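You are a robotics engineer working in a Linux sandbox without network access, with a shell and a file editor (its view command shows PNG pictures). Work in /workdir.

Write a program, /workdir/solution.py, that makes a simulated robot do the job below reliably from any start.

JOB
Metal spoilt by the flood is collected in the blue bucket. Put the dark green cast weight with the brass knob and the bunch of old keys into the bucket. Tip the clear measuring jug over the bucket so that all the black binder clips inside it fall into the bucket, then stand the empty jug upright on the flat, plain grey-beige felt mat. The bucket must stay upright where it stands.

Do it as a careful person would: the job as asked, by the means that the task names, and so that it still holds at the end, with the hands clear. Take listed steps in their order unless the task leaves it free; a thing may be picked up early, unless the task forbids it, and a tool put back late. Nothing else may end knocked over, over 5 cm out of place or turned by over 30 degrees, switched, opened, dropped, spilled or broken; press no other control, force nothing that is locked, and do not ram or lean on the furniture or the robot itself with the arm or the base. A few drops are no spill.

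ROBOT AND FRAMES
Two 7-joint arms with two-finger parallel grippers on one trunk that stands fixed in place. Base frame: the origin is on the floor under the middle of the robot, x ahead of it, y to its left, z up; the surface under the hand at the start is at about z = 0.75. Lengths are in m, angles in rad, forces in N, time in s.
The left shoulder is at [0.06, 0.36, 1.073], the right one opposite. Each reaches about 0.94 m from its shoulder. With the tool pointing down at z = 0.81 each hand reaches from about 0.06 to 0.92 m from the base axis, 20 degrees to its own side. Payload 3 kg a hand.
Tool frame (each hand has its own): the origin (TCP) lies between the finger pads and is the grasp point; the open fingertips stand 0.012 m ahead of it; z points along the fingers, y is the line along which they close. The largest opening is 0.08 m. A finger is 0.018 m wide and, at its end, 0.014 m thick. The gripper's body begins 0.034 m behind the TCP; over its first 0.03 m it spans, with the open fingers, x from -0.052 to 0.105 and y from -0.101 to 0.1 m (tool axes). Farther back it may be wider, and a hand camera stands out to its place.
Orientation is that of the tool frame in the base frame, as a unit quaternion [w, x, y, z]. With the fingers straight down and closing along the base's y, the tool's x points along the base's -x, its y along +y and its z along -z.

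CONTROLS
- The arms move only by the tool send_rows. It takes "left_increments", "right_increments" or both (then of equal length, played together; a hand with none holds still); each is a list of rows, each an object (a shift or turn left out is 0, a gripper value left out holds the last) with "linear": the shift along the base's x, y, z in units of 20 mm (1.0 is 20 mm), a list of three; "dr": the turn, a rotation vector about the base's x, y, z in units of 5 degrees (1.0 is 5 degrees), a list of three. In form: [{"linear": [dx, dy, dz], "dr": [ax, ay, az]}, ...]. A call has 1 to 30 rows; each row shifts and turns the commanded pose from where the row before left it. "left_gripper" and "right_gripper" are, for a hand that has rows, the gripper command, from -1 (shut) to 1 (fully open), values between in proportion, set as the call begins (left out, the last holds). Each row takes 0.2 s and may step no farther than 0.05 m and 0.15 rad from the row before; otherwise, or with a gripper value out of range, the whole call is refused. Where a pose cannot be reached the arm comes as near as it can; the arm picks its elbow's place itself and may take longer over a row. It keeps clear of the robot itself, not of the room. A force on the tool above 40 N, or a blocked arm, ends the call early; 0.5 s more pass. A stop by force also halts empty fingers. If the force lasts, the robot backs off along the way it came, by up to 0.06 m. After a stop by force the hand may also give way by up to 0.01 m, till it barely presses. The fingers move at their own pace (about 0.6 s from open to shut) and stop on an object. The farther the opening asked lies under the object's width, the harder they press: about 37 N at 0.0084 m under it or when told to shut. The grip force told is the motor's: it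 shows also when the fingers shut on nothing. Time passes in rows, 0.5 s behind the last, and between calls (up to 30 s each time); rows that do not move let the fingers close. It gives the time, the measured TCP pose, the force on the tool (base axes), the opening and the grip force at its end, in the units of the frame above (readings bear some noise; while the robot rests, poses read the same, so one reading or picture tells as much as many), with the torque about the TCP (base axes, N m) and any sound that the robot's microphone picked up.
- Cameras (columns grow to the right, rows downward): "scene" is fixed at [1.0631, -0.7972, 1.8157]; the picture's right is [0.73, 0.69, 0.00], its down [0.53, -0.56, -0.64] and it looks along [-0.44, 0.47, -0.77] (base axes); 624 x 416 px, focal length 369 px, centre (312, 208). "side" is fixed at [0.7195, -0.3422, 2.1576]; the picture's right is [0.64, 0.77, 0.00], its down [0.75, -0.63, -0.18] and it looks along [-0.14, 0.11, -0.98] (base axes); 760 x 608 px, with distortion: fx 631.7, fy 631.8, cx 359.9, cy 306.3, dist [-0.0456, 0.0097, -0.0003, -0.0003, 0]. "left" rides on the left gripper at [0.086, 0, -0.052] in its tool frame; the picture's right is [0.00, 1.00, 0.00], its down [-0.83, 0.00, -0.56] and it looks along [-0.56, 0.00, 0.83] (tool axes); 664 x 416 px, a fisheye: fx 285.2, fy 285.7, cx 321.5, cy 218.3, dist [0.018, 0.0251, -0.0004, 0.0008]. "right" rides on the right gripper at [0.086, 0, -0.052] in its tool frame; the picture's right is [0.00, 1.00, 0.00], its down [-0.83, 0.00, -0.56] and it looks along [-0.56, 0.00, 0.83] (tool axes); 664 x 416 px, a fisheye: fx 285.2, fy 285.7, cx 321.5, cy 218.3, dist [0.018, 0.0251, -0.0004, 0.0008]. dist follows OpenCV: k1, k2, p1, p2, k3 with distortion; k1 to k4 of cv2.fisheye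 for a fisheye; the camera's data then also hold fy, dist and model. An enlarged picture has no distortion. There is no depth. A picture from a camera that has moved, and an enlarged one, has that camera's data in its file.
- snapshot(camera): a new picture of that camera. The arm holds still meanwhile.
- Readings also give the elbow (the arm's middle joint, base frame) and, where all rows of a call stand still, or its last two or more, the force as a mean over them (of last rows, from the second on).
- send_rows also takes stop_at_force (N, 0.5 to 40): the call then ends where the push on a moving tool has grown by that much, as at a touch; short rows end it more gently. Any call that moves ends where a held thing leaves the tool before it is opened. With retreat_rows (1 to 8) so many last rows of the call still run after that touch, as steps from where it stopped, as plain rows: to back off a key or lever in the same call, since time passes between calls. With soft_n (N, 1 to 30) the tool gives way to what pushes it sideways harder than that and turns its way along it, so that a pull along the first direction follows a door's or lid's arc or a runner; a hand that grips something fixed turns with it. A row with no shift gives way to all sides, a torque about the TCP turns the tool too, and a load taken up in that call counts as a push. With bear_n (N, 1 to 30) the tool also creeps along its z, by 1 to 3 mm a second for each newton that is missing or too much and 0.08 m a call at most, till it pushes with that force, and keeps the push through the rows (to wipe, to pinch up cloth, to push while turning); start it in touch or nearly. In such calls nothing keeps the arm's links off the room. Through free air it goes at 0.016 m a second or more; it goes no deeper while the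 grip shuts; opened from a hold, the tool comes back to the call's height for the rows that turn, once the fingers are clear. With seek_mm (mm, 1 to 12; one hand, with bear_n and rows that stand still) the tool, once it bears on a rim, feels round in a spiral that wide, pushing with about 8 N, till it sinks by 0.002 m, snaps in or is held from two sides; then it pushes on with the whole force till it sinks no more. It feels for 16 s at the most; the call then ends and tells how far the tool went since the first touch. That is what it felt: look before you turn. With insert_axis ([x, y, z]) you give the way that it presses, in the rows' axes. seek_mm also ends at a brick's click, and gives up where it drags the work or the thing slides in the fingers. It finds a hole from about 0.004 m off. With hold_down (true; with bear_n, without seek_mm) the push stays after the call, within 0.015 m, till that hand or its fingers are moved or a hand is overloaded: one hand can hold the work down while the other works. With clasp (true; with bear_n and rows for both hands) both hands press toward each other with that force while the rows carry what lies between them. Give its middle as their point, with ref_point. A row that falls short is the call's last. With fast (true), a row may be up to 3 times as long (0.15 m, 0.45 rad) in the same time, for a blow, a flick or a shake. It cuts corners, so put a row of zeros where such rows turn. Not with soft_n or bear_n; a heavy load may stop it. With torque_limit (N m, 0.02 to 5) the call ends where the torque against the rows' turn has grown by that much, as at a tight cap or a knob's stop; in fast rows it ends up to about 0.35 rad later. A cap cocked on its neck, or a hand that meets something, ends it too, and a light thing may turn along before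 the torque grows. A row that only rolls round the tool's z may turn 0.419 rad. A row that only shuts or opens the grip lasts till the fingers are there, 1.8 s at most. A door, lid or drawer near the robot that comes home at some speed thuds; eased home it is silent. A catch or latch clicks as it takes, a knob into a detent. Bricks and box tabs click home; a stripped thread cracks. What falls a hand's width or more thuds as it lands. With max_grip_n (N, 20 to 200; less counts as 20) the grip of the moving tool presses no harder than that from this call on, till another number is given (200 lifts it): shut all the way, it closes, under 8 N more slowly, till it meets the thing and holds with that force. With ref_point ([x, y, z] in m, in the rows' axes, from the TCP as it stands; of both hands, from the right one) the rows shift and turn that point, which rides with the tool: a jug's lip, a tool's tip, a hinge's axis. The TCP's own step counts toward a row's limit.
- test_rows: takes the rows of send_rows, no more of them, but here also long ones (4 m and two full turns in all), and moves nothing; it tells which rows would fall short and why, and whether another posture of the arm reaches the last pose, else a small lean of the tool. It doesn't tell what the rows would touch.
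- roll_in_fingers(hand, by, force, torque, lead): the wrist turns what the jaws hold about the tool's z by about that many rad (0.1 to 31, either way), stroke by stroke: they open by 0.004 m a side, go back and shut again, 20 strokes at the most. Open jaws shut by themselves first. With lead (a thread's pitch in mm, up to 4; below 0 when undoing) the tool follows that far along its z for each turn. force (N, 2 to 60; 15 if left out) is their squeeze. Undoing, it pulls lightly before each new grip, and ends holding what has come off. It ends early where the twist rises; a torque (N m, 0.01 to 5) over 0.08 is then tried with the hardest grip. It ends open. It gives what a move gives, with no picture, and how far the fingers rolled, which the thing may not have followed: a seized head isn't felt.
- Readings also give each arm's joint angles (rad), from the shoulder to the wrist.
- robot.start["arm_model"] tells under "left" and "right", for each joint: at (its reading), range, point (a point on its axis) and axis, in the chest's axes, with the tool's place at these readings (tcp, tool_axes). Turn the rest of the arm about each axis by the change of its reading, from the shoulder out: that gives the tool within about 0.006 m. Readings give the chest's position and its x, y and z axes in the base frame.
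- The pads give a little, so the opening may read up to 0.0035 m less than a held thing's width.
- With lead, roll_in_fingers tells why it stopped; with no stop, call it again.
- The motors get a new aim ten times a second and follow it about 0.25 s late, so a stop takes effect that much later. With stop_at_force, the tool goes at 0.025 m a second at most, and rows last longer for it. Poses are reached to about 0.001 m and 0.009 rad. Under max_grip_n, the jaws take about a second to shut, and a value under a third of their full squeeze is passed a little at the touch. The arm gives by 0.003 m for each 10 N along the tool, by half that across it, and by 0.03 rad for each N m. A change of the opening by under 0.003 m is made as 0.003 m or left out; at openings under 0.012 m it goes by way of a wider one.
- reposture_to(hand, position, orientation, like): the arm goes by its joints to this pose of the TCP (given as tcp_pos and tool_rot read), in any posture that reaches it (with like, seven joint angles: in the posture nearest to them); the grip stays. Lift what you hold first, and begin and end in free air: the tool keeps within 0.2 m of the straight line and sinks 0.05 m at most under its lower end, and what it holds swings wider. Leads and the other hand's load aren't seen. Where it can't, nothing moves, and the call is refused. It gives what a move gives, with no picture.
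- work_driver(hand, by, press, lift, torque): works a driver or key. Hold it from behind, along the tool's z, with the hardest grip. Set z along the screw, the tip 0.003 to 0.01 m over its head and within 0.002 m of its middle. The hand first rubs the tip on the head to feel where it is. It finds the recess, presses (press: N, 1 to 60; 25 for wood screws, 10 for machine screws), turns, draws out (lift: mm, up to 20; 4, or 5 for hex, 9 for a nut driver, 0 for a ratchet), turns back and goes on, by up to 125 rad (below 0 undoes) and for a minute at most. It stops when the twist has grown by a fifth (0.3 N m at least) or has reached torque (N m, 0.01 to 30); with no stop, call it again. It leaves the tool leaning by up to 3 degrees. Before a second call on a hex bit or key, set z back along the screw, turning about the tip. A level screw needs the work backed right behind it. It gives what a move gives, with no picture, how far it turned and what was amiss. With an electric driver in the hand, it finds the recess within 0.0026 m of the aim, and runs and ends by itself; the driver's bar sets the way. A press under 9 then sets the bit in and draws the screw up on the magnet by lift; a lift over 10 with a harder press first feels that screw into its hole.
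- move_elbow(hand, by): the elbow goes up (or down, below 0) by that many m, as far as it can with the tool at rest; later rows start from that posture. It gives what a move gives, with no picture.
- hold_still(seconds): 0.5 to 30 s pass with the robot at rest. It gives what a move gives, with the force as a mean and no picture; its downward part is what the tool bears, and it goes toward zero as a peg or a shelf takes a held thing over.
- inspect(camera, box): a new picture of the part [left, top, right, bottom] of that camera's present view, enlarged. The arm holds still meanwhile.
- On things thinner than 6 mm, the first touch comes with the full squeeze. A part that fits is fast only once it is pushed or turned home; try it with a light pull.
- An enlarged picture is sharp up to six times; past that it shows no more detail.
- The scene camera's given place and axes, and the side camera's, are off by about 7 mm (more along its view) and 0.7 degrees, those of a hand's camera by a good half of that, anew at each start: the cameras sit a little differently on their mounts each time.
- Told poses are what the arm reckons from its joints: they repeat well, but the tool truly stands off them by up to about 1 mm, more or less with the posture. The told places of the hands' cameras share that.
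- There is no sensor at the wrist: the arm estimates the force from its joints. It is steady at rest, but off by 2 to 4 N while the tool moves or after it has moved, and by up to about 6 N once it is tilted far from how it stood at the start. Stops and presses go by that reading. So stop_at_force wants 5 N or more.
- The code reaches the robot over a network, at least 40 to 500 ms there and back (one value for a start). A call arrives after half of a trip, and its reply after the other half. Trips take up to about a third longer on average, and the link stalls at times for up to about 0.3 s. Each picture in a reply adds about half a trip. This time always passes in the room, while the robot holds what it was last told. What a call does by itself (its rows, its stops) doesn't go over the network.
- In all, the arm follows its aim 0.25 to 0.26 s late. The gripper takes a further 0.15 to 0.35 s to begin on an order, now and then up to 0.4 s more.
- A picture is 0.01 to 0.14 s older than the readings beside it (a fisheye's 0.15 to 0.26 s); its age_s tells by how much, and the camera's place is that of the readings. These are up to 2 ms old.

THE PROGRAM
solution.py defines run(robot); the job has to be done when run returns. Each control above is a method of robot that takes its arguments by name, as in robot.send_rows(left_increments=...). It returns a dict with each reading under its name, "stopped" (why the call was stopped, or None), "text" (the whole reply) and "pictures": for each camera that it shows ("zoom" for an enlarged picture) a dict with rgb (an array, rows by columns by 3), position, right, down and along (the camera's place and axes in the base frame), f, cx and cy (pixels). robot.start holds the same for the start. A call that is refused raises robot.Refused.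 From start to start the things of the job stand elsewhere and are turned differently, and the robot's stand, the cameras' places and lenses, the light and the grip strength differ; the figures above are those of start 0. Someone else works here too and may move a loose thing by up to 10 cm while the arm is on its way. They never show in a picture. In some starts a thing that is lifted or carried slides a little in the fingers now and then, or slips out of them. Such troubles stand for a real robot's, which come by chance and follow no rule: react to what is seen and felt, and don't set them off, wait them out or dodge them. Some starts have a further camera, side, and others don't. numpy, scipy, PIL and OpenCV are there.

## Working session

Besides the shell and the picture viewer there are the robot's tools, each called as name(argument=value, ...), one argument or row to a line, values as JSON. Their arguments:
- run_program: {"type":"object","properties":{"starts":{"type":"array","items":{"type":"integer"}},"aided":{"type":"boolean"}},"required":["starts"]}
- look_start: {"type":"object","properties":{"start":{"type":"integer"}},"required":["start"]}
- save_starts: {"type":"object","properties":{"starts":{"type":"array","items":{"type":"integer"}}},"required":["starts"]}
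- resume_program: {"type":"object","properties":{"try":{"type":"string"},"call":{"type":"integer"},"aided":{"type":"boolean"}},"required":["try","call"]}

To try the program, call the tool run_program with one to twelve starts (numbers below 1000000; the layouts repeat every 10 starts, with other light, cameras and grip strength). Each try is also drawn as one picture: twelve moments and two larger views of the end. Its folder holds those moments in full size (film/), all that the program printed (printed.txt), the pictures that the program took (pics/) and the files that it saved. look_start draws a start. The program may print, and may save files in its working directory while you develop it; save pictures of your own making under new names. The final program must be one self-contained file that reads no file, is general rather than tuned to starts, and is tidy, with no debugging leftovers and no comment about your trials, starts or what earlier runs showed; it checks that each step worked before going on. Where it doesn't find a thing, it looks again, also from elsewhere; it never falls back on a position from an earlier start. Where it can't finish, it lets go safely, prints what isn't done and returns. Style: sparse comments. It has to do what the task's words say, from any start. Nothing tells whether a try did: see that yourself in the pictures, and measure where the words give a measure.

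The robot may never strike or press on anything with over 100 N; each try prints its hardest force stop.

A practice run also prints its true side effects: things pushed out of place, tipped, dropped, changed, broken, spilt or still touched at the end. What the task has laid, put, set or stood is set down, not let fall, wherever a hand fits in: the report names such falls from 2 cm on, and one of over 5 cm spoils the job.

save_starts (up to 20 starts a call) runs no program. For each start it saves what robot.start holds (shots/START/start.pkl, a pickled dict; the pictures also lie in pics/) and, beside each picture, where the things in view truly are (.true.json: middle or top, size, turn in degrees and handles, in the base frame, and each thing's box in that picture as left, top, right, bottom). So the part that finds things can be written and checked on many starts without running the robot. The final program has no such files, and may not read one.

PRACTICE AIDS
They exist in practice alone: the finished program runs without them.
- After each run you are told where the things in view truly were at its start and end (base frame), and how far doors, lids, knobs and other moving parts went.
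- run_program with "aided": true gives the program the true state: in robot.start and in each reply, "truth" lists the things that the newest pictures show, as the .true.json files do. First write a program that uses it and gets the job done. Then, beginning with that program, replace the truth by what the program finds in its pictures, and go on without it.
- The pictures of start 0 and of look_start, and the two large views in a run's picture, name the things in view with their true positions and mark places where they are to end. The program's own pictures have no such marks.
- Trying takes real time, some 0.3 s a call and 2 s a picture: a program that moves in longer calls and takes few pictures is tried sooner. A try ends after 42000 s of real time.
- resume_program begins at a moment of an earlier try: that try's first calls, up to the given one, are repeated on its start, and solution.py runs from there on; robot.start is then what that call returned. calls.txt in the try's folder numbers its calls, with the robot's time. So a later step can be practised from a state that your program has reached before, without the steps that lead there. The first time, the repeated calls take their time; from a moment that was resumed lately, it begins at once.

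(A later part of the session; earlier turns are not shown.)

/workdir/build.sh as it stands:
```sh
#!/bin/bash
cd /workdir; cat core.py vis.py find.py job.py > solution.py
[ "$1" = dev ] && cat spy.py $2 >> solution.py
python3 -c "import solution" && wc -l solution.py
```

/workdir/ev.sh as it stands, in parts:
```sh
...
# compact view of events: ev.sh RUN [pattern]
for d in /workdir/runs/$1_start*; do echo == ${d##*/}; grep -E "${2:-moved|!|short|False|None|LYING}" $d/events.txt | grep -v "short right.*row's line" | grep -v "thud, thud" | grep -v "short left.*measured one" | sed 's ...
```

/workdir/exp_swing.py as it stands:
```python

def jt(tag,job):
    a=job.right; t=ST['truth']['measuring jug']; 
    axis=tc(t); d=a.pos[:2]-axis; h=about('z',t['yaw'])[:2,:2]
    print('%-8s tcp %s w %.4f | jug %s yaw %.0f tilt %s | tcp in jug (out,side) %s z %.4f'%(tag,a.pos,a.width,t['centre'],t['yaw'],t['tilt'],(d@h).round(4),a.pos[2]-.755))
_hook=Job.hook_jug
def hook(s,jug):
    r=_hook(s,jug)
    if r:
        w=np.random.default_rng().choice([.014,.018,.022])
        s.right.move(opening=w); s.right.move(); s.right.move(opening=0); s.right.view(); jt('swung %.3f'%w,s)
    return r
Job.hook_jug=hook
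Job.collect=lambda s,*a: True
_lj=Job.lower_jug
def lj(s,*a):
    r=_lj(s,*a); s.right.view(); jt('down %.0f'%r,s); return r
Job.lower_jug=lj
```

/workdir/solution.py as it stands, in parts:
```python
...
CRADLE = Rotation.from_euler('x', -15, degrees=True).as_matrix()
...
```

```bash
cd /workdir; for d in runs/039_start*; do echo == $d; grep -E "JT|swing|short|!|False|posture|hook_jug|pour \(" $d/events.txt | grep -v "thud, thud" | sed 's/(cpu.*//; s/; the commanded pose is now the measured one//' | awk '!/hook_jug \(True/ && !/pour \(True, 0.009/ && !/swing 0$/' | cut -c1-150; done
```

```text
== runs/039_start0
  18 plan_pour ((131.0), ([ 0.585, -0.033,  1.163]), ([0.5 , 0.82, 0.26])) 
  41 JT above  w 0.0097 jug-in-tool [-0.057 -0.059  0.012] tilt 2 yaw 160
  44   short right [ 0.4774 -0.5959  0.8884] for [ 0.477 -0.597  0.847] row's line, as far along as the tool got [-0.339  0.744 -0.658  2.103  1.468  
  46   short right [ 0.4774 -0.5964  0.8885] for [ 0.477 -0.597  0.847] row's line, as far along as the tool got [-0.34   0.744 -0.656  2.096  1.461  
  69 plan_pour ((131.0), ([ 0.585, -0.033,  1.163]), ([0.5 , 0.82, 0.26])) 
  94 JT above  w 0.0094 jug-in-tool [-0.057 -0.059  0.011] tilt 2 yaw 157
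  97   short right [ 0.583  -0.267   0.8826] for [ 0.583 -0.268  0.842] row's line, as far along as the tool got [ 0.162  0.496 -0.326  2.414  2.042  
  98   short right [ 0.5831 -0.2671  0.8827] for [ 0.583 -0.268  0.842] row's line, as far along as the tool got [ 0.161  0.496 -0.325  2.414  2.042  
 121 plan_pour ((131.0), ([ 0.585, -0.033,  1.163]), ([0.5 , 0.82, 0.26])) 
 144 JT above  w 0.0097 jug-in-tool [-0.056 -0.059  0.009] tilt 2 yaw 159
 148   short right [ 0.477  -0.596   0.8878] for [ 0.477 -0.597  0.847] row's line, as far along as the tool got [-0.279  0.778 -0.724  2.103  1.501  
 149   short right [ 0.4766 -0.5962  0.8878] for [ 0.477 -0.597  0.847] row's line, as far along as the tool got [-0.281  0.775 -0.723  2.103  1.499  
 172 plan_pour ((131.0), ([ 0.585, -0.033,  1.163]), ([0.5 , 0.82, 0.26])) 
 196 JT above  w 0.0097 jug-in-tool [-0.056 -0.059  0.012] tilt 2 yaw 159
 199   short right [ 0.583  -0.2673  0.8829] for [ 0.583 -0.268  0.842] row's line, as far along as the tool got [ 0.232  0.506 -0.394  2.417  2.061  
 200   short right [ 0.5828 -0.2673  0.8828] for [ 0.583 -0.268  0.842] row's line, as far along as the tool got [ 0.23   0.504 -0.393  2.417  2.059  
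 223 plan_pour ((131.0), ([ 0.585, -0.033,  1.163]), ([0.5 , 0.82, 0.26])) 
 247 JT above  w 0.0097 jug-in-tool [-0.056 -0.059  0.012] tilt 2 yaw 159
 250   short right [ 0.4771 -0.5971  0.8876] for [ 0.477 -0.597  0.847] row's line, as far along as the tool got [-0.236  0.808 -0.775  2.098  1.527  
 251   short right [ 0.4769 -0.597   0.8876] for [ 0.477 -0.597  0.847] row's line, as far along as the tool got [-0.237  0.806 -0.773  2.1    1.524  
 274 plan_pour ((131.0), ([ 0.585, -0.033,  1.163]), ([0.5 , 0.82, 0.26])) 
 293 pour (True, 0.0122) 
 298 JT above  w 0.0122 jug-in-tool [-0.046 -0.076  0.015] tilt 16 yaw 166
 300   short right [ 0.5838 -0.2666  0.912 ] for [ 0.583 -0.268  0.842] row's line, as far along as the tool got [ 0.309  0.433 -0.471  2.445  2.056  
 301   short right [ 0.5839 -0.2665  0.9113] for [ 0.583 -0.268  0.842] row's line, as far along as the tool got [ 0.307  0.435 -0.469  2.445  2.056  
 304   short right [ 0.5839 -0.2673  0.8871] for [ 0.583 -0.268  0.842] row's line, as far along as the tool got [ 0.297  0.506 -0.456  2.424  2.082  
 306   short right [ 0.5835 -0.2671  0.8856] for [ 0.583 -0.268  0.842] row's line, as far along as the tool got [ 0.288  0.515 -0.45   2.419  2.079  
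 306 swing 14.400000000000023
 329 plan_pour ((131.0), ([ 0.585, -0.033,  1.163]), ([0.5 , 0.82, 0.26])) 
 354 JT above  w 0.0097 jug-in-tool [-0.056 -0.058  0.01 ] tilt 2 yaw 157
 357   short right [ 0.478  -0.5959  0.8877] for [ 0.477 -0.597  0.847] row's line, as far along as the tool got [-0.241  0.803 -0.764  2.098  1.522  
 358   short right [ 0.4778 -0.5959  0.8876] for [ 0.477 -0.597  0.847] row's line, as far along as the tool got [-0.243  0.801 -0.763  2.098  1.52   
 381 plan_pour ((131.0), ([ 0.585, -0.033,  1.163]), ([0.5 , 0.82, 0.26])) 
 406 JT above  w 0.0097 jug-in-tool [-0.056 -0.06   0.009] tilt 2 yaw 158
 410   short right [ 0.584  -0.2669  0.8829] for [ 0.583 -0.268  0.842] row's line, as far along as the tool got [ 0.297  0.52  -0.456  2.417  2.079  
 411   short right [ 0.5838 -0.267   0.8829] for [ 0.583 -0.268  0.842] row's line, as far along as the tool got [ 0.295  0.518 -0.456  2.417  2.079  
== runs/039_start11
  18 plan_pour ((131.0), ([0.674, 0.083, 1.163]), ([0.45, 0.85, 0.26])) 
  42 JT above  w 0.0096 jug-in-tool [-0.059 -0.059  0.006] tilt 3 yaw 155
  45   short right [ 0.6182 -0.4376  0.8888] for [ 0.618 -0.438  0.847] row's line, as far along as the tool got [ 0.017  0.688 -0.555  2.142  1.847  
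  46   short right [ 0.6178 -0.4379  0.8887] for [ 0.618 -0.438  0.847] row's line, as far along as the tool got [ 0.014  0.686 -0.553  2.143  1.845  
  70 plan_pour ((131.0), ([0.674, 0.083, 1.163]), ([0.45, 0.85, 0.26])) 
  96 JT above  w 0.0096 jug-in-tool [-0.059 -0.059  0.006] tilt 3 yaw 155
  99   short right [ 0.6341 -0.1429  0.884 ] for [ 0.633 -0.144  0.842] row's line, as far along as the tool got [ 0.435  0.569 -0.305  2.257  2.327  
 100   short right [ 0.634  -0.1428  0.884 ] for [ 0.633 -0.144  0.842] row's line, as far along as the tool got [ 0.433  0.569 -0.304  2.257  2.327  
 124 plan_pour ((131.0), ([0.674, 0.083, 1.163]), ([0.45, 0.85, 0.26])) 
 148 JT above  w 0.0096 jug-in-tool [-0.057 -0.059  0.01 ] tilt 2 yaw 158
 152   short right [ 0.619  -0.4376  0.8878] for [ 0.618 -0.438  0.847] row's line, as far along as the tool got [ 0.068  0.712 -0.609  2.138  1.871  
 153   short right [ 0.6187 -0.4377  0.8878] for [ 0.618 -0.438  0.847] row's line, as far along as the tool got [ 0.066  0.71  -0.606  2.138  1.869  
 177 plan_pour ((131.0), ([0.674, 0.083, 1.163]), ([0.45, 0.85, 0.26])) 
 200 JT above  w 0.0096 jug-in-tool [-0.057 -0.059  0.009] tilt 2 yaw 157
 204   short right [ 0.6337 -0.1434  0.8829] for [ 0.633 -0.144  0.842] row's line, as far along as the tool got [ 0.496  0.579 -0.365  2.262  2.351  
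 205   short right [ 0.6336 -0.1434  0.8828] for [ 0.633 -0.144  0.842] row's line, as far along as the tool got [ 0.494  0.579 -0.363  2.262  2.349  
 231 plan_pour ((131.0), ([0.674, 0.083, 1.163]), ([0.45, 0.85, 0.26])) 
 249 pour (True, 0.0115) 
 255 JT above  w 0.0115 jug-in-tool [-0.056 -0.066  0.005] tilt 6 yaw 155
 258   short right [ 0.6184 -0.4377  0.8995] for [ 0.618 -0.438  0.847] row's line, as far along as the tool got [ 0.134  0.709 -0.679  2.157  1.899  
 260   short right [ 0.6184 -0.4376  0.8995] for [ 0.618 -0.438  0.847] row's line, as far along as the tool got [ 0.133  0.709 -0.677  2.157  1.897  
 263   short right [ 0.6185 -0.4377  0.8893] for [ 0.618 -0.438  0.847] row's line, as far along as the tool got [ 0.113  0.731 -0.658  2.142  1.895  
 264   short right [ 0.6184 -0.438   0.889 ] for [ 0.618 -0.438  0.847] row's line, as far along as the tool got [ 0.11   0.731 -0.656  2.142  1.894  
 264 swing 6.000000000000005
 289 plan_pour ((131.0), ([0.674, 0.083, 1.163]), ([0.45, 0.85, 0.26])) 
 314 JT above  w 0.0096 jug-in-tool [-0.058 -0.06   0.008] tilt 2 yaw 157
 318   short right [ 0.6341 -0.1438  0.8828] for [ 0.633 -0.144  0.842] row's line, as far along as the tool got [ 0.555  0.593 -0.422  2.265  2.37   
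 319   short right [ 0.6333 -0.1437  0.8828] for [ 0.633 -0.144  0.842] row's line, as far along as the tool got [ 0.553  0.592 -0.421  2.267  2.372  
 343 plan_pour ((131.0), ([0.674, 0.083, 1.163]), ([0.45, 0.85, 0.26])) 
 361 pour (True, 0.0122) 
 367 JT above  w 0.0122 jug-in-tool [-0.046 -0.076  0.009] tilt 17 yaw 164
 370   short right [ 0.6178 -0.4376  0.9193] for [ 0.618 -0.438  0.847] row's line, as far along as the tool got [ 0.199  0.679 -0.75   2.183  1.909  
 371   short right [ 0.6182 -0.4378  0.919 ] for [ 0.618 -0.438  0.847] row's line, as far along as the tool got [ 0.195  0.681 -0.747  2.178  1.902  
 375   short right [ 0.6184 -0.4377  0.8923] for [ 0.618 -0.438  0.847] row's line, as far along as the tool got [ 0.18   0.75  -0.726  2.155  1.934  
 376   short right [ 0.6183 -0.4377  0.8918] for [ 0.618 -0.438  0.847] row's line, as far along as the tool got [ 0.175  0.752 -0.721  2.154  1.934  
 376 swing 15.75000000000004
 401 plan_pour ((131.0), ([0.674, 0.083, 1.163]), ([0.45, 0.85, 0.26])) 
 426 JT above  w 0.0096 jug-in-tool [-0.057 -0.059  0.01 ] tilt 3 yaw 160
 430   short right [ 0.6344 -0.1437  0.8832] for [ 0.633 -0.144  0.842] row's line, as far along as the tool got [ 0.532  0.588 -0.4    2.264  2.361  
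 431   short right [ 0.6338 -0.1433  0.8827] for [ 0.633 -0.144  0.842] row's line, as far along as the tool got [ 0.529  0.588 -0.396  2.265  2.363  
== runs/039_start13
  17 plan_pour ((131.0), ([0.695, 0.139, 1.163]), ([0.42, 0.87, 0.26])) 
  34 pour (True, 0.01) 
  40 JT above  w 0.0100 jug-in-tool [-0.056 -0.06   0.011] tilt 2 yaw 160
  43   short right [ 0.6401 -0.3971  0.8881] for [ 0.639 -0.398  0.847] row's line, as far along as the tool got [ 0.222  0.742 -0.668  2.142  1.995  
  44   short right [ 0.6394 -0.3977  0.8877] for [ 0.639 -0.398  0.847] row's line, as far along as the tool got [ 0.216  0.742 -0.665  2.145  1.995  
  68 plan_pour ((131.0), ([0.695, 0.139, 1.163]), ([0.42, 0.87, 0.26])) 
  91 JT above  w 0.0098 jug-in-tool [-0.057 -0.059  0.008] tilt 3 yaw 158
  94   short right [ 0.6328 -0.0908  0.8831] for [ 0.633 -0.092  0.842] row's line, as far along as the tool got [ 0.665  0.607 -0.417  2.232  2.478  
  95   short right [ 0.6327 -0.0912  0.883 ] for [ 0.633 -0.092  0.842] row's line, as far along as the tool got [ 0.663  0.607 -0.415  2.234  2.477  
 118 plan_pour ((131.0), ([0.695, 0.139, 1.163]), ([0.42, 0.87, 0.26])) 
 141 JT above  w 0.0098 jug-in-tool [-0.057 -0.06   0.01 ] tilt 2 yaw 159
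 144   short right [ 0.6397 -0.398   0.8883] for [ 0.639 -0.398  0.847] row's line, as far along as the tool got [ 0.26   0.763 -0.71   2.147  2.021  
 146   short right [ 0.6393 -0.3982  0.8882] for [ 0.639 -0.398  0.847] row's line, as far along as the tool got [ 0.258  0.759 -0.707  2.147  2.018  
 169 plan_pour ((131.0), ([0.695, 0.139, 1.163]), ([0.42, 0.87, 0.26])) 
 194 JT above  w 0.0098 jug-in-tool [-0.057 -0.059  0.012] tilt 2 yaw 160
 197   short right [ 0.6335 -0.0911  0.8828] for [ 0.633 -0.092  0.842] row's line, as far along as the tool got [ 0.745  0.632 -0.496  2.236  2.508  
 198   short right [ 0.633  -0.0911  0.8827] for [ 0.633 -0.092  0.842] row's line, as far along as the tool got [ 0.744  0.63  -0.494  2.238  2.508  
 221 plan_pour ((131.0), ([0.695, 0.139, 1.163]), ([0.42, 0.87, 0.26])) 
 238 pour (True, 0.0123) 
 244 JT above  w 0.0122 jug-in-tool [-0.034 -0.083  0.015] tilt 26 yaw 173
 246   short right [ 0.6388 -0.3974  0.9294] for [ 0.639 -0.398  0.847] row's line, as far along as the tool got [ 0.361  0.691 -0.822  2.194  2.018  
 247   short right [ 0.6385 -0.3974  0.9293] for [ 0.639 -0.398  0.847] row's line, as far along as the tool got [ 0.36   0.689 -0.82   2.194  2.016  
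 251   short right [ 0.6393 -0.3971  0.8991] for [ 0.639 -0.398  0.847] row's line, as far along as the tool got [ 0.344  0.773 -0.798  2.168  2.056  
 252   short right [ 0.6393 -0.397   0.8976] for [ 0.639 -0.398  0.847] row's line, as far along as the tool got [ 0.337  0.777 -0.789  2.166  2.058  
 255   short right [ 0.6391 -0.3974  0.8887] for [ 0.639 -0.398  0.847] row's line, as far along as the tool got [ 0.321  0.796 -0.771  2.155  2.063  
 256   short right [ 0.639  -0.3974  0.8884] for [ 0.639 -0.398  0.847] row's line, as far along as the tool got [ 0.318  0.794 -0.768  2.155  2.059  
 256 swing 26.344773154073852
 279 plan_pour ((131.0), ([0.695, 0.139, 1.163]), ([0.42, 0.87, 0.26])) 
 302 JT above  w 0.0099 jug-in-tool [-0.057 -0.059  0.008] tilt 4 yaw 160
 305   short right [ 0.6336 -0.0917  0.8833] for [ 0.633 -0.092  0.842] row's line, as far along as the tool got [ 0.648  0.606 -0.403  2.231  2.473  
 306   short right [ 0.6328 -0.0916  0.8829] for [ 0.633 -0.092  0.842] row's line, as far along as the tool got [ 0.646  0.604 -0.4    2.234  2.471  
 329 plan_pour ((131.0), ([0.695, 0.139, 1.163]), ([0.42, 0.87, 0.26])) 
 352 JT above  w 0.0099 jug-in-tool [-0.057 -0.06   0.007] tilt 3 yaw 156
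 355   short right [ 0.6388 -0.3973  0.8889] for [ 0.639 -0.398  0.847] row's line, as far along as the tool got [ 0.248  0.749 -0.695  2.149  2.002  
 356   short right [ 0.6386 -0.3976  0.8888] for [ 0.639 -0.398  0.847] row's line, as far along as the tool got [ 0.244  0.747 -0.693  2.149  2.     
 379 plan_pour ((131.0), ([0.695, 0.139, 1.163]), ([0.42, 0.87, 0.26])) 
 402 JT above  w 0.0098 jug-in-tool [-0.057 -0.059  0.01 ] tilt 3 yaw 160
 406   short right [ 0.6338 -0.092   0.8829] for [ 0.633 -0.092  0.842] row's line, as far along as the tool got [ 0.742  0.628 -0.494  2.236  2.506  
 407   short right [ 0.6336 -0.0918  0.8828] for [ 0.633 -0.092  0.842] row's line, as far along as the tool got [ 0.74   0.628 -0.49   2.236  2.505  
== runs/039_start17
  20 plan_pour ((131.0), ([ 0.61 , -0.008,  1.163]), ([0.49, 0.83, 0.26])) 
  45 JT above  w 0.0096 jug-in-tool [-0.056 -0.058  0.012] tilt 2 yaw 159
  49   short right [ 0.5286 -0.6039  0.8876] for [ 0.528 -0.605  0.847] row's line, as far along as the tool got [-0.295  0.819 -0.66   1.974  1.581  
  50   short right [ 0.5284 -0.6039  0.8876] for [ 0.528 -0.605  0.847] row's line, as far along as the tool got [-0.297  0.817 -0.658  1.976  1.58   
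  77 plan_pour ((131.0), ([ 0.61 , -0.008,  1.163]), ([0.49, 0.83, 0.26])) 
  97 pour (True, 0.0118) 
 102 JT above  w 0.0118 jug-in-tool [-0.053 -0.07   0.005] tilt 11 yaw 155
 105   short right [ 0.5932 -0.2053  0.904 ] for [ 0.593 -0.206  0.842] row's line, as far along as the tool got [ 0.267  0.429 -0.276  2.421  2.169  
 107   short right [ 0.5932 -0.2054  0.9025] for [ 0.593 -0.206  0.842] row's line, as far along as the tool got [ 0.265  0.433 -0.274  2.419  2.171  
 111   short right [ 0.5936 -0.2053  0.8827] for [ 0.593 -0.206  0.842] row's line, as far along as the tool got [ 0.258  0.499 -0.271  2.395  2.178  
 112   short right [ 0.5933 -0.2054  0.8827] for [ 0.593 -0.206  0.842] row's line, as far along as the tool got [ 0.257  0.499 -0.271  2.395  2.176  
 112 swing 10.000000000000009
 138 plan_pour ((131.0), ([ 0.61 , -0.008,  1.163]), ([0.49, 0.83, 0.26])) 
 164 JT above  w 0.0138 jug-in-tool [-0.034 -0.084  0.01 ] tilt 28 yaw 169
 166   short right [ 0.5281 -0.6044  0.932 ] for [ 0.528 -0.605  0.847] row's line, as far along as the tool got [-0.237  0.724 -0.731  2.025  1.573  
 167   short right [ 0.5278 -0.6044  0.9319] for [ 0.528 -0.605  0.847] row's line, as far along as the tool got [-0.239  0.723 -0.728  2.025  1.571  
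 172   short right [ 0.5281 -0.6044  0.902 ] for [ 0.528 -0.605  0.847] row's line, as far along as the tool got [-0.269  0.789 -0.691  1.993  1.581  
 173   short right [ 0.5275 -0.6047  0.9014] for [ 0.528 -0.605  0.847] row's line, as far along as the tool got [-0.272  0.789 -0.688  1.995  1.58   
 177   short right [ 0.5284 -0.6047  0.891 ] for [ 0.528 -0.605  0.847] row's line, as far along as the tool got [-0.291  0.805 -0.663  1.984  1.58   
 178   short right [ 0.5283 -0.6048  0.8907] for [ 0.528 -0.605  0.847] row's line, as far along as the tool got [-0.293  0.805 -0.661  1.984  1.58   
 178 swing 29.59477649114004
 205 plan_pour ((131.0), ([ 0.61 , -0.008,  1.163]), ([0.49, 0.83, 0.26])) 
 226 pour (True, 0.0125) 
 230 JT above  w 0.0125 jug-in-tool [-0.029 -0.086  0.011] tilt 31 yaw 173
 232   short right [ 0.5937 -0.2062  0.9303] for [ 0.593 -0.206  0.842] row's line, as far along as the tool got [ 0.204  0.347 -0.213  2.443  2.147  
 237   short right [ 0.5937 -0.2058  0.9001] for [ 0.593 -0.206  0.842] row's line, as far along as the tool got [ 0.209  0.435 -0.22   2.414  2.155  
 239   short right [ 0.5938 -0.2057  0.899 ] for [ 0.593 -0.206  0.842] row's line, as far along as the tool got [ 0.204  0.447 -0.22   2.407  2.149  
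 242   short right [ 0.5934 -0.206   0.8855] for [ 0.593 -0.206  0.842] row's line, as far along as the tool got [ 0.208  0.48  -0.22   2.398  2.166  
 244   short right [ 0.5936 -0.2059  0.8851] for [ 0.593 -0.206  0.842] row's line, as far along as the tool got [ 0.206  0.483 -0.218  2.396  2.164  
 244 swing 32.664476268594484
 272 plan_pour ((131.0), ([ 0.61 , -0.008,  1.163]), ([0.49, 0.83, 0.26])) 
 297 JT above  w 0.0095 jug-in-tool [-0.058 -0.059  0.01 ] tilt 2 yaw 155
 301   short right [ 0.5287 -0.604   0.8877] for [ 0.528 -0.605  0.847] row's line, as far along as the tool got [-0.382  0.771 -0.559  1.979  1.527  
 302   short right [ 0.5285 -0.604   0.8877] for [ 0.528 -0.605  0.847] row's line, as far along as the tool got [-0.384  0.77  -0.557  1.979  1.525  
 330 plan_pour ((131.0), ([ 0.61 , -0.008,  1.163]), ([0.49, 0.83, 0.26])) 
 357 JT above  w 0.0095 jug-in-tool [-0.057 -0.059  0.012] tilt 2 yaw 154
 361   short right [ 0.5936 -0.2057  0.8826] for [ 0.593 -0.206  0.842] row's line, as far along as the tool got [ 0.143  0.487 -0.159  2.389  2.145  
 362   short right [ 0.5935 -0.2056  0.8826] for [ 0.593 -0.206  0.842] row's line, as far along as the tool got [ 0.141  0.487 -0.157  2.389  2.145  
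 389 plan_pour ((131.0), ([ 0.61 , -0.008,  1.163]), ([0.49, 0.83, 0.26])) 
 414 JT above  w 0.0096 jug-in-tool [-0.056 -0.06   0.014] tilt 2 yaw 160
 418   short right [ 0.5278 -0.6045  0.8879] for [ 0.528 -0.605  0.847] row's line, as far along as the tool got [-0.339  0.794 -0.611  1.979  1.553  
 419   short right [ 0.5276 -0.6045  0.8878] for [ 0.528 -0.605  0.847] row's line, as far along as the tool got [-0.34   0.792 -0.609  1.979  1.552  
 445 plan_pour ((131.0), ([ 0.61 , -0.008,  1.163]), ([0.49, 0.83, 0.26])) 
 471 JT above  w 0.0097 jug-in-tool [-0.057 -0.058  0.011] tilt 2 yaw 161
 475   short right [ 0.5927 -0.206   0.8827] for [ 0.593 -0.206  0.842] row's line, as far along as the tool got [ 0.22   0.489 -0.232  2.396  2.166  
 476   short right [ 0.5926 -0.206   0.8827] for [ 0.593 -0.206  0.842] row's line, as far along as the tool got [ 0.218  0.489 -0.232  2.396  2.166  
```

```bash
cd /workdir
tail -3 solution.py; grep -c CRADLE solution.py
```

```text
    print('cycles',n,'swings',[round(float(e.split()[-1])) for e in EV if ' swing ' in e],'end tilt',t['tilt'])
    s.done=dict.fromkeys(STEPS,True)
Job.work=work
4
```

run_program(
  starts=[10,62,64,65,76,108,9,2717],
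  aided=true,
)

```text
start 10: the program ran to its end; ended at 407 s after 192 calls; force stops 0; side effects: none; picture: runs/040_start10/film.png
truly, at the start (base frame, m): bench weight middle [0.62, 0.373, 0.777], turned 7.0 degrees; bucket middle [0.608, 0.004, 0.882], turned -14.0 degrees; bunch of keys middle [0.722, 0.453, 0.753], turned -178.0 degrees; measuring jug middle [0.635, -0.292, 0.822], turned 180.0 degrees; binder clip middle [0.667, -0.292, 0.762], turned -90.0 degrees; binder clip middle [0.643, -0.292, 0.778], turned -90.0 degrees; pressing felt middle [0.544, -0.621, 0.752], turned 52.0 degrees; bucket handle middle [0.576, -0.125, 0.988], turned to 93.0 degrees (shut 93.0, open -93.0)
truly, at the end (base frame, m): bench weight middle [0.62, 0.373, 0.777], turned 7.0 degrees; bucket middle [0.608, 0.004, 0.882], turned -14.0 degrees; bunch of keys middle [0.722, 0.453, 0.753], turned -178.0 degrees; measuring jug middle [0.64, -0.294, 0.822], turned 160.0 degrees; binder clip middle [0.579, -0.003, 0.756], turned -41.0 degrees; binder clip middle [0.664, 0.05, 0.779], turned 72.0 degrees; pressing felt middle [0.544, -0.621, 0.752], turned 52.0 degrees
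truly, parts that move: bucket handle turns from 93 (shut) to -93 (open) degrees: 93 at the start, 93 to 93 on the way, 93 at the end; wet hardback cover turns from 0 (shut) to 178 (open) degrees: -0 at the start, -0 to -0 on the way, -0 at the end
cycles 8 swings [0, 0, 0, 0, 0, 0, 0, 0] end tilt 0
Done.

start 62: the program ran to its end; ended at 412 s after 185 calls; force stops 0; side effects: none; picture: runs/040_start62/film.png
truly, at the start (base frame, m): bench weight middle [0.399, 0.395, 0.777], turned -67.0 degrees; bucket middle [0.537, 0.092, 0.882], turned -69.0 degrees; bunch of keys middle [0.732, 0.559, 0.753], turned 32.0 degrees; measuring jug middle [0.535, -0.192, 0.822], turned 180.0 degrees; binder clip middle [0.567, -0.192, 0.762], turned -90.0 degrees; binder clip middle [0.544, -0.192, 0.778], turned -90.0 degrees; pressing felt middle [0.494, -0.581, 0.752], turned -139.0 degrees; bucket handle middle [0.413, 0.045, 0.988], turned to 93.0 degrees (shut 93.0, open -93.0)
truly, at the end (base frame, m): bench weight middle [0.399, 0.395, 0.777], turned -67.0 degrees; bucket middle [0.537, 0.092, 0.882], turned -69.0 degrees; bunch of keys middle [0.732, 0.559, 0.753], turned 32.0 degrees; measuring jug middle [0.54, -0.186, 0.822], turned 159.0 degrees; binder clip middle [0.607, 0.055, 0.762], turned -43.0 degrees; binder clip middle [0.503, 0.054, 0.762], turned -132.0 degrees; pressing felt middle [0.494, -0.581, 0.752], turned -139.0 degrees
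truly, parts that move: bucket handle turns from 93 (shut) to -93 (open) degrees: 93 at the start, 93 to 93 on the way, 93 at the end; wet hardback cover turns from 0 (shut) to 178 (open) degrees: -0 at the start, -0 to -0 on the way, -0 at the end
cycles 7 swings [31, 0, 0, 0, 0, 0, 0] end tilt 0
Done.

start 64: the program ran to its end; ended at 509 s after 208 calls; force stops 0; side effects: none; picture: runs/040_start64/film.png
truly, at the start (base frame, m): bench weight middle [0.436, 0.235, 0.777], turned -42.0 degrees; bucket middle [0.657, 0.15, 0.882], turned 90.0 degrees; bunch of keys middle [0.767, 0.505, 0.753], turned -140.0 degrees; measuring jug middle [0.622, -0.18, 0.822], turned -180.0 degrees; binder clip middle [0.654, -0.18, 0.762], turned -90.0 degrees; binder clip middle [0.631, -0.18, 0.778], turned -90.0 degrees; pressing felt middle [0.547, -0.482, 0.752], turned 67.0 degrees; bucket handle middle [0.79, 0.15, 0.988], turned to 93.0 degrees (shut 93.0, open -93.0)
truly, at the end (base frame, m): bench weight middle [0.436, 0.235, 0.777], turned -42.0 degrees; bucket middle [0.657, 0.15, 0.882], turned 90.0 degrees; bunch of keys middle [0.767, 0.505, 0.753], turned -140.0 degrees; measuring jug middle [0.628, -0.178, 0.822], turned 159.0 degrees; binder clip middle [0.625, 0.217, 0.762], turned -73.0 degrees; binder clip middle [0.698, 0.106, 0.762], turned -116.0 degrees; pressing felt middle [0.547, -0.482, 0.752], turned 67.0 degrees
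truly, parts that move: bucket handle turns from 93 (shut) to -93 (open) degrees: 93 at the start, 93 to 93 on the way, 93 at the end; wet hardback cover turns from 0 (shut) to 178 (open) degrees: -0 at the start, -0 to -0 on the way, -0 at the end
cycles 8 swings [0, 16, 32, 0, 29, 0, 0, 0] end tilt 0
Done.

start 65: the program ran to its end; ended at 413 s after 198 calls; force stops 0; side effects: none; picture: runs/040_start65/film.png
truly, at the start (base frame, m): bench weight middle [0.722, 0.198, 0.777], turned -89.0 degrees; bucket middle [0.668, -0.078, 0.882], turned -32.0 degrees; bunch of keys middle [0.829, 0.281, 0.753], turned 160.0 degrees; measuring jug middle [0.685, -0.348, 0.822], turned -180.0 degrees; binder clip middle [0.717, -0.348, 0.762], turned -90.0 degrees; binder clip middle [0.694, -0.348, 0.778], turned -90.0 degrees; pressing felt middle [0.72, -0.541, 0.752], turned 12.0 degrees; bucket handle middle [0.598, -0.191, 0.988], turned to 93.0 degrees (shut 93.0, open -93.0)
truly, at the end (base frame, m): bench weight middle [0.722, 0.198, 0.777], turned -89.0 degrees; bucket middle [0.668, -0.078, 0.882], turned -32.0 degrees; bunch of keys middle [0.829, 0.281, 0.753], turned 160.0 degrees; measuring jug middle [0.689, -0.345, 0.822], turned 157.0 degrees; binder clip middle [0.676, -0.069, 0.756], turned -10.0 degrees; binder clip middle [0.627, -0.115, 0.756], turned -134.0 degrees; pressing felt middle [0.72, -0.541, 0.752], turned 12.0 degrees; bucket handle middle [0.598, -0.191, 0.988], turned to 93.0 degrees (shut 93.0, open -93.0)
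truly, parts that move: bucket handle turns from 93 (shut) to -93 (open) degrees: 93 at the start, 93 to 93 on the way, 93 at the end; wet hardback cover turns from 0 (shut) to 178 (open) degrees: -0 at the start, -0 to -0 on the way, -0 at the end
cycles 8 swings [0, 0, 25, 0, 0, 0, 0, 0] end tilt 0
Done.

start 76: the program ran to its end; ended at 463 s after 198 calls; force stops 0; side effects: none; picture: runs/040_start76/film.png
truly, at the start (base frame, m): bench weight middle [0.536, 0.248, 0.777], turned -132.0 degrees; bucket middle [0.599, -0.026, 0.882], turned 98.0 degrees; bunch of keys middle [0.695, 0.24, 0.753], turned -175.0 degrees; measuring jug middle [0.635, -0.417, 0.822], turned 180.0 degrees; binder clip middle [0.667, -0.417, 0.762], turned -90.0 degrees; binder clip middle [0.643, -0.417, 0.778], turned -90.0 degrees; pressing felt middle [0.498, -0.641, 0.752], turned -83.0 degrees
truly, at the end (base frame, m): bench weight middle [0.536, 0.248, 0.777], turned -132.0 degrees; bucket middle [0.599, -0.026, 0.882], turned 98.0 degrees; bunch of keys middle [0.695, 0.24, 0.753], turned -175.0 degrees; measuring jug middle [0.648, -0.426, 0.822], turned 164.0 degrees; binder clip middle [0.564, -0.053, 0.756], turned 179.0 degrees; binder clip middle [0.63, -0.094, 0.756], turned -24.0 degrees; pressing felt middle [0.498, -0.641, 0.752], turned -83.0 degrees
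truly, parts that move: bucket handle turns from 93 (shut) to -93 (open) degrees: 93 at the start, 93 to 93 on the way, 93 at the end
cycles 8 swings [0, 0, 0, 0, 0, 0, 0, 33] end tilt 0
Done.

start 108: the program ran to its end; ended at 421 s after 196 calls; force stops 0; side effects: none; picture: runs/040_start108/film.png
truly, at the start (base frame, m): bench weight middle [0.648, 0.522, 0.777], turned -33.0 degrees; bucket middle [0.711, 0.157, 0.882], turned 159.0 degrees; bunch of keys middle [0.789, 0.537, 0.753], turned 85.0 degrees; measuring jug middle [0.685, -0.112, 0.822], turned 180.0 degrees; binder clip middle [0.717, -0.112, 0.762], turned -90.0 degrees; binder clip middle [0.694, -0.112, 0.778], turned -90.0 degrees; pressing felt middle [0.654, -0.498, 0.752], turned 82.0 degrees
truly, at the end (base frame, m): bench weight middle [0.648, 0.522, 0.777], turned -33.0 degrees; bucket middle [0.711, 0.157, 0.882], turned 159.0 degrees; bunch of keys middle [0.789, 0.537, 0.753], turned 85.0 degrees; measuring jug middle [0.694, -0.11, 0.822], turned 166.0 degrees; binder clip middle [0.665, 0.215, 0.762], turned -60.0 degrees; binder clip middle [0.713, 0.162, 0.762], turned 76.0 degrees; pressing felt middle [0.654, -0.498, 0.752], turned 82.0 degrees
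truly, parts that move: bucket handle turns from 93 (shut) to -93 (open) degrees: 93 at the start, 93 to 93 on the way, 93 at the end
cycles 8 swings [0, 0, 0, 0, 0, 0, 0, 12] end tilt 0
Done.

start 9: the program ran to its end; ended at 495 s after 196 calls; force stops 0; side effects: none; picture: runs/040_start9/film.png
truly, at the start (base frame, m): bench weight middle [0.421, 0.438, 0.777], turned -10.0 degrees; bucket middle [0.606, 0.137, 0.882], turned -171.0 degrees; bunch of keys middle [0.698, 0.493, 0.753], turned 155.0 degrees; measuring jug middle [0.585, -0.144, 0.822], turned 180.0 degrees; binder clip middle [0.617, -0.144, 0.762], turned -90.0 degrees; binder clip middle [0.594, -0.144, 0.778], turned -90.0 degrees; pressing felt middle [0.503, -0.503, 0.752], turned 162.0 degrees; bucket handle middle [0.586, 0.268, 0.988], turned to 93.0 degrees (shut 93.0, open -93.0)
truly, at the end (base frame, m): bench weight middle [0.421, 0.438, 0.777], turned -10.0 degrees; bucket middle [0.607, 0.137, 0.882], turned -171.0 degrees; bunch of keys middle [0.698, 0.493, 0.753], turned 155.0 degrees; measuring jug middle [0.59, -0.144, 0.822], turned 159.0 degrees; binder clip middle [0.649, 0.197, 0.762], turned 44.0 degrees; binder clip middle [0.529, 0.16, 0.779], turned 166.0 degrees; pressing felt middle [0.503, -0.503, 0.752], turned 162.0 degrees; bucket handle middle [0.587, 0.268, 0.988], turned to 93.0 degrees (shut 93.0, open -93.0)
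truly, parts that move: bucket handle turns from 93 (shut) to -93 (open) degrees: 93 at the start, 93 to 93 on the way, 93 at the end
cycles 8 swings [0, 0, 0, 0, 0, 0, 0, 0] end tilt 0
Done.

start 2717: the program ran to its end; ended at 429 s after 192 calls; force stops 0; side effects: none; picture: runs/040_start2717/film.png
truly, at the start (base frame, m): bench weight middle [0.582, 0.324, 0.777], turned 74.0 degrees; bucket middle [0.632, 0.029, 0.882], turned 1.0 degrees; bunch of keys middle [0.822, 0.45, 0.753], turned -137.0 degrees; measuring jug middle [0.645, -0.23, 0.822], turned -180.0 degrees; binder clip middle [0.677, -0.23, 0.762], turned -90.0 degrees; binder clip middle [0.654, -0.23, 0.778], turned -90.0 degrees; pressing felt middle [0.595, -0.629, 0.752], turned 106.0 degrees; bucket handle middle [0.635, -0.104, 0.988], turned to 93.0 degrees (shut 93.0, open -93.0)
truly, at the end (base frame, m): bench weight middle [0.582, 0.324, 0.777], turned 74.0 degrees; bucket middle [0.632, 0.029, 0.882], turned 1.0 degrees; bunch of keys middle [0.822, 0.45, 0.753], turned -137.0 degrees; measuring jug middle [0.65, -0.232, 0.822], turned 160.0 degrees; binder clip middle [0.563, 0.044, 0.756], turned -89.0 degrees; binder clip middle [0.602, -0.022, 0.762], turned -126.0 degrees; pressing felt middle [0.595, -0.629, 0.752], turned 106.0 degrees
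truly, parts that move: bucket handle turns from 93 (shut) to -93 (open) degrees: 93 at the start, 93 to 93 on the way, 93 at the end; wet hardback cover turns from 0 (shut) to 178 (open) degrees: -0 at the start, -0 to -0 on the way, -0 at the end
cycles 8 swings [0, 0, 0, 0, 0, 0, 0, 0] end tilt 0
Done.
```

```bash
cd /workdir && for d in runs/040_start*; do echo == $d; grep -E "JT|short|!|False|None|posture" $d/events.txt | grep -v "thud, thud" | grep -v "row's line" | grep -vE "JT.*tilt [0-4] " | sed 's/(cpu.*//; s/; the commanded pose is now the measured one//' | cut -c1-170; done; grep -B8 -A3 "hook_jug (False" runs/040_start62/events.txt | cut -c1-170
```

```text
== runs/040_start10
== runs/040_start108
 158   reposture right [0.326, -0.525, -0.501, 2.058, -0.241, 1.555, -0.11]
 396 JT above  w 0.0120 jug-in-tool [-0.048 -0.074  0.013] tilt 13 yaw 166
== runs/040_start2717
== runs/040_start62
  42 JT above  w 0.0138 jug-in-tool [-0.031 -0.085  0.011] tilt 29 yaw 171
  74   reposture right [-0.021, -0.463, -0.248, 2.065, -0.11, 1.527, -0.237]
 244 hook_jug (False, 0.0402) 
 355   reposture right [-0.035, -0.459, -0.237, 2.063, -0.105, 1.529, -0.243]
== runs/040_start64
 104 JT above  w 0.0122 jug-in-tool [-0.043 -0.077  0.015] tilt 18 yaw 168
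 168 JT above  w 0.0137 jug-in-tool [-0.03  -0.085  0.013] tilt 30 yaw 175
 294 JT above  w 0.0118 jug-in-tool [-0.03  -0.086  0.009] tilt 31 yaw 171
== runs/040_start65
 138 JT above  w 0.0129 jug-in-tool [-0.037 -0.082  0.008] tilt 25 yaw 159
== runs/040_start76
 397   reposture right [-0.508, -0.445, 0.124, 2.061, 0.056, 1.525, -0.401]
 434 JT above  w 0.0121 jug-in-tool [-0.025 -0.087  0.011] tilt 35 yaw 174
== runs/040_start9
  60   posture right off 0.020 gap 0.356 -> 0.365 [ 0.3936 -0.5463  1.0922] [ 0.742  0.271 -1.873  2.478  1.279  2.119 -0.984]
  69   reposture right [0.106, -0.478, -0.342, 2.061, -0.155, 1.536, -0.195]
 107   posture right off 0.009 gap 0.163 -> 0.167 [ 0.5328 -0.1197  0.9423] [ 1.091  0.562 -0.815  2.615  2.658  1.941 -1.152]
 248   reposture right [0.108, -0.478, -0.342, 2.061, -0.157, 1.536, -0.194]
 314   reposture right [0.112, -0.478, -0.349, 2.061, -0.157, 1.534, -0.194]
 444   posture right off 0.038 gap 0.168 -> 0.185 [0.6035 0.094  1.2131] [ 2.649 -0.539 -1.972  1.861  1.798  0.949 -0.853]
 490   reposture right [0.11, -0.478, -0.346, 2.059, -0.155, 1.538, -0.194]
 215 JT above  w 0.0097 jug-in-tool [-0.057 -0.059  0.008] tilt 2 yaw 157
 218   short right [ 0.4836 -0.1668  0.8828] for [ 0.483 -0.168  0.842] row's line, as far along as the tool got [ 0.391  0.347 -0.284  2.71   2.279  1.576 -1.442]
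 219   short right [ 0.4831 -0.1672  0.8828] for [ 0.483 -0.168  0.842] row's line, as far along as the tool got [ 0.389  0.346 -0.284  2.712  2.279  1.574 -1.44 ]
 219 swing 0
 225   grip right 0.0 [ 0.4395 -0.2341  0.8827]
 227 stand_jug 0 (cpu 0.1)
 236    #5 find_jug_floor () [ 0.543 -0.205] y0 s0.47 err [-8. -4.]
 240   grip right 0.0162 [ 0.4883 -0.1724  0.8864]
 244 hook_jug (False, 0.0402) (cpu 0.1)
 253    #6 find_jug_floor () [ 0.542 -0.203] y0 s0.50 err [-10.  -2.]
 256   grip right 0.0097 [ 0.4882 -0.1715  0.8828]
 259 hook_jug (True, 0.01) (cpu 0.1)
```

```bash
cd /workdir; ./build.sh dev exp_swing.py
```

```text
919 solution.py
```

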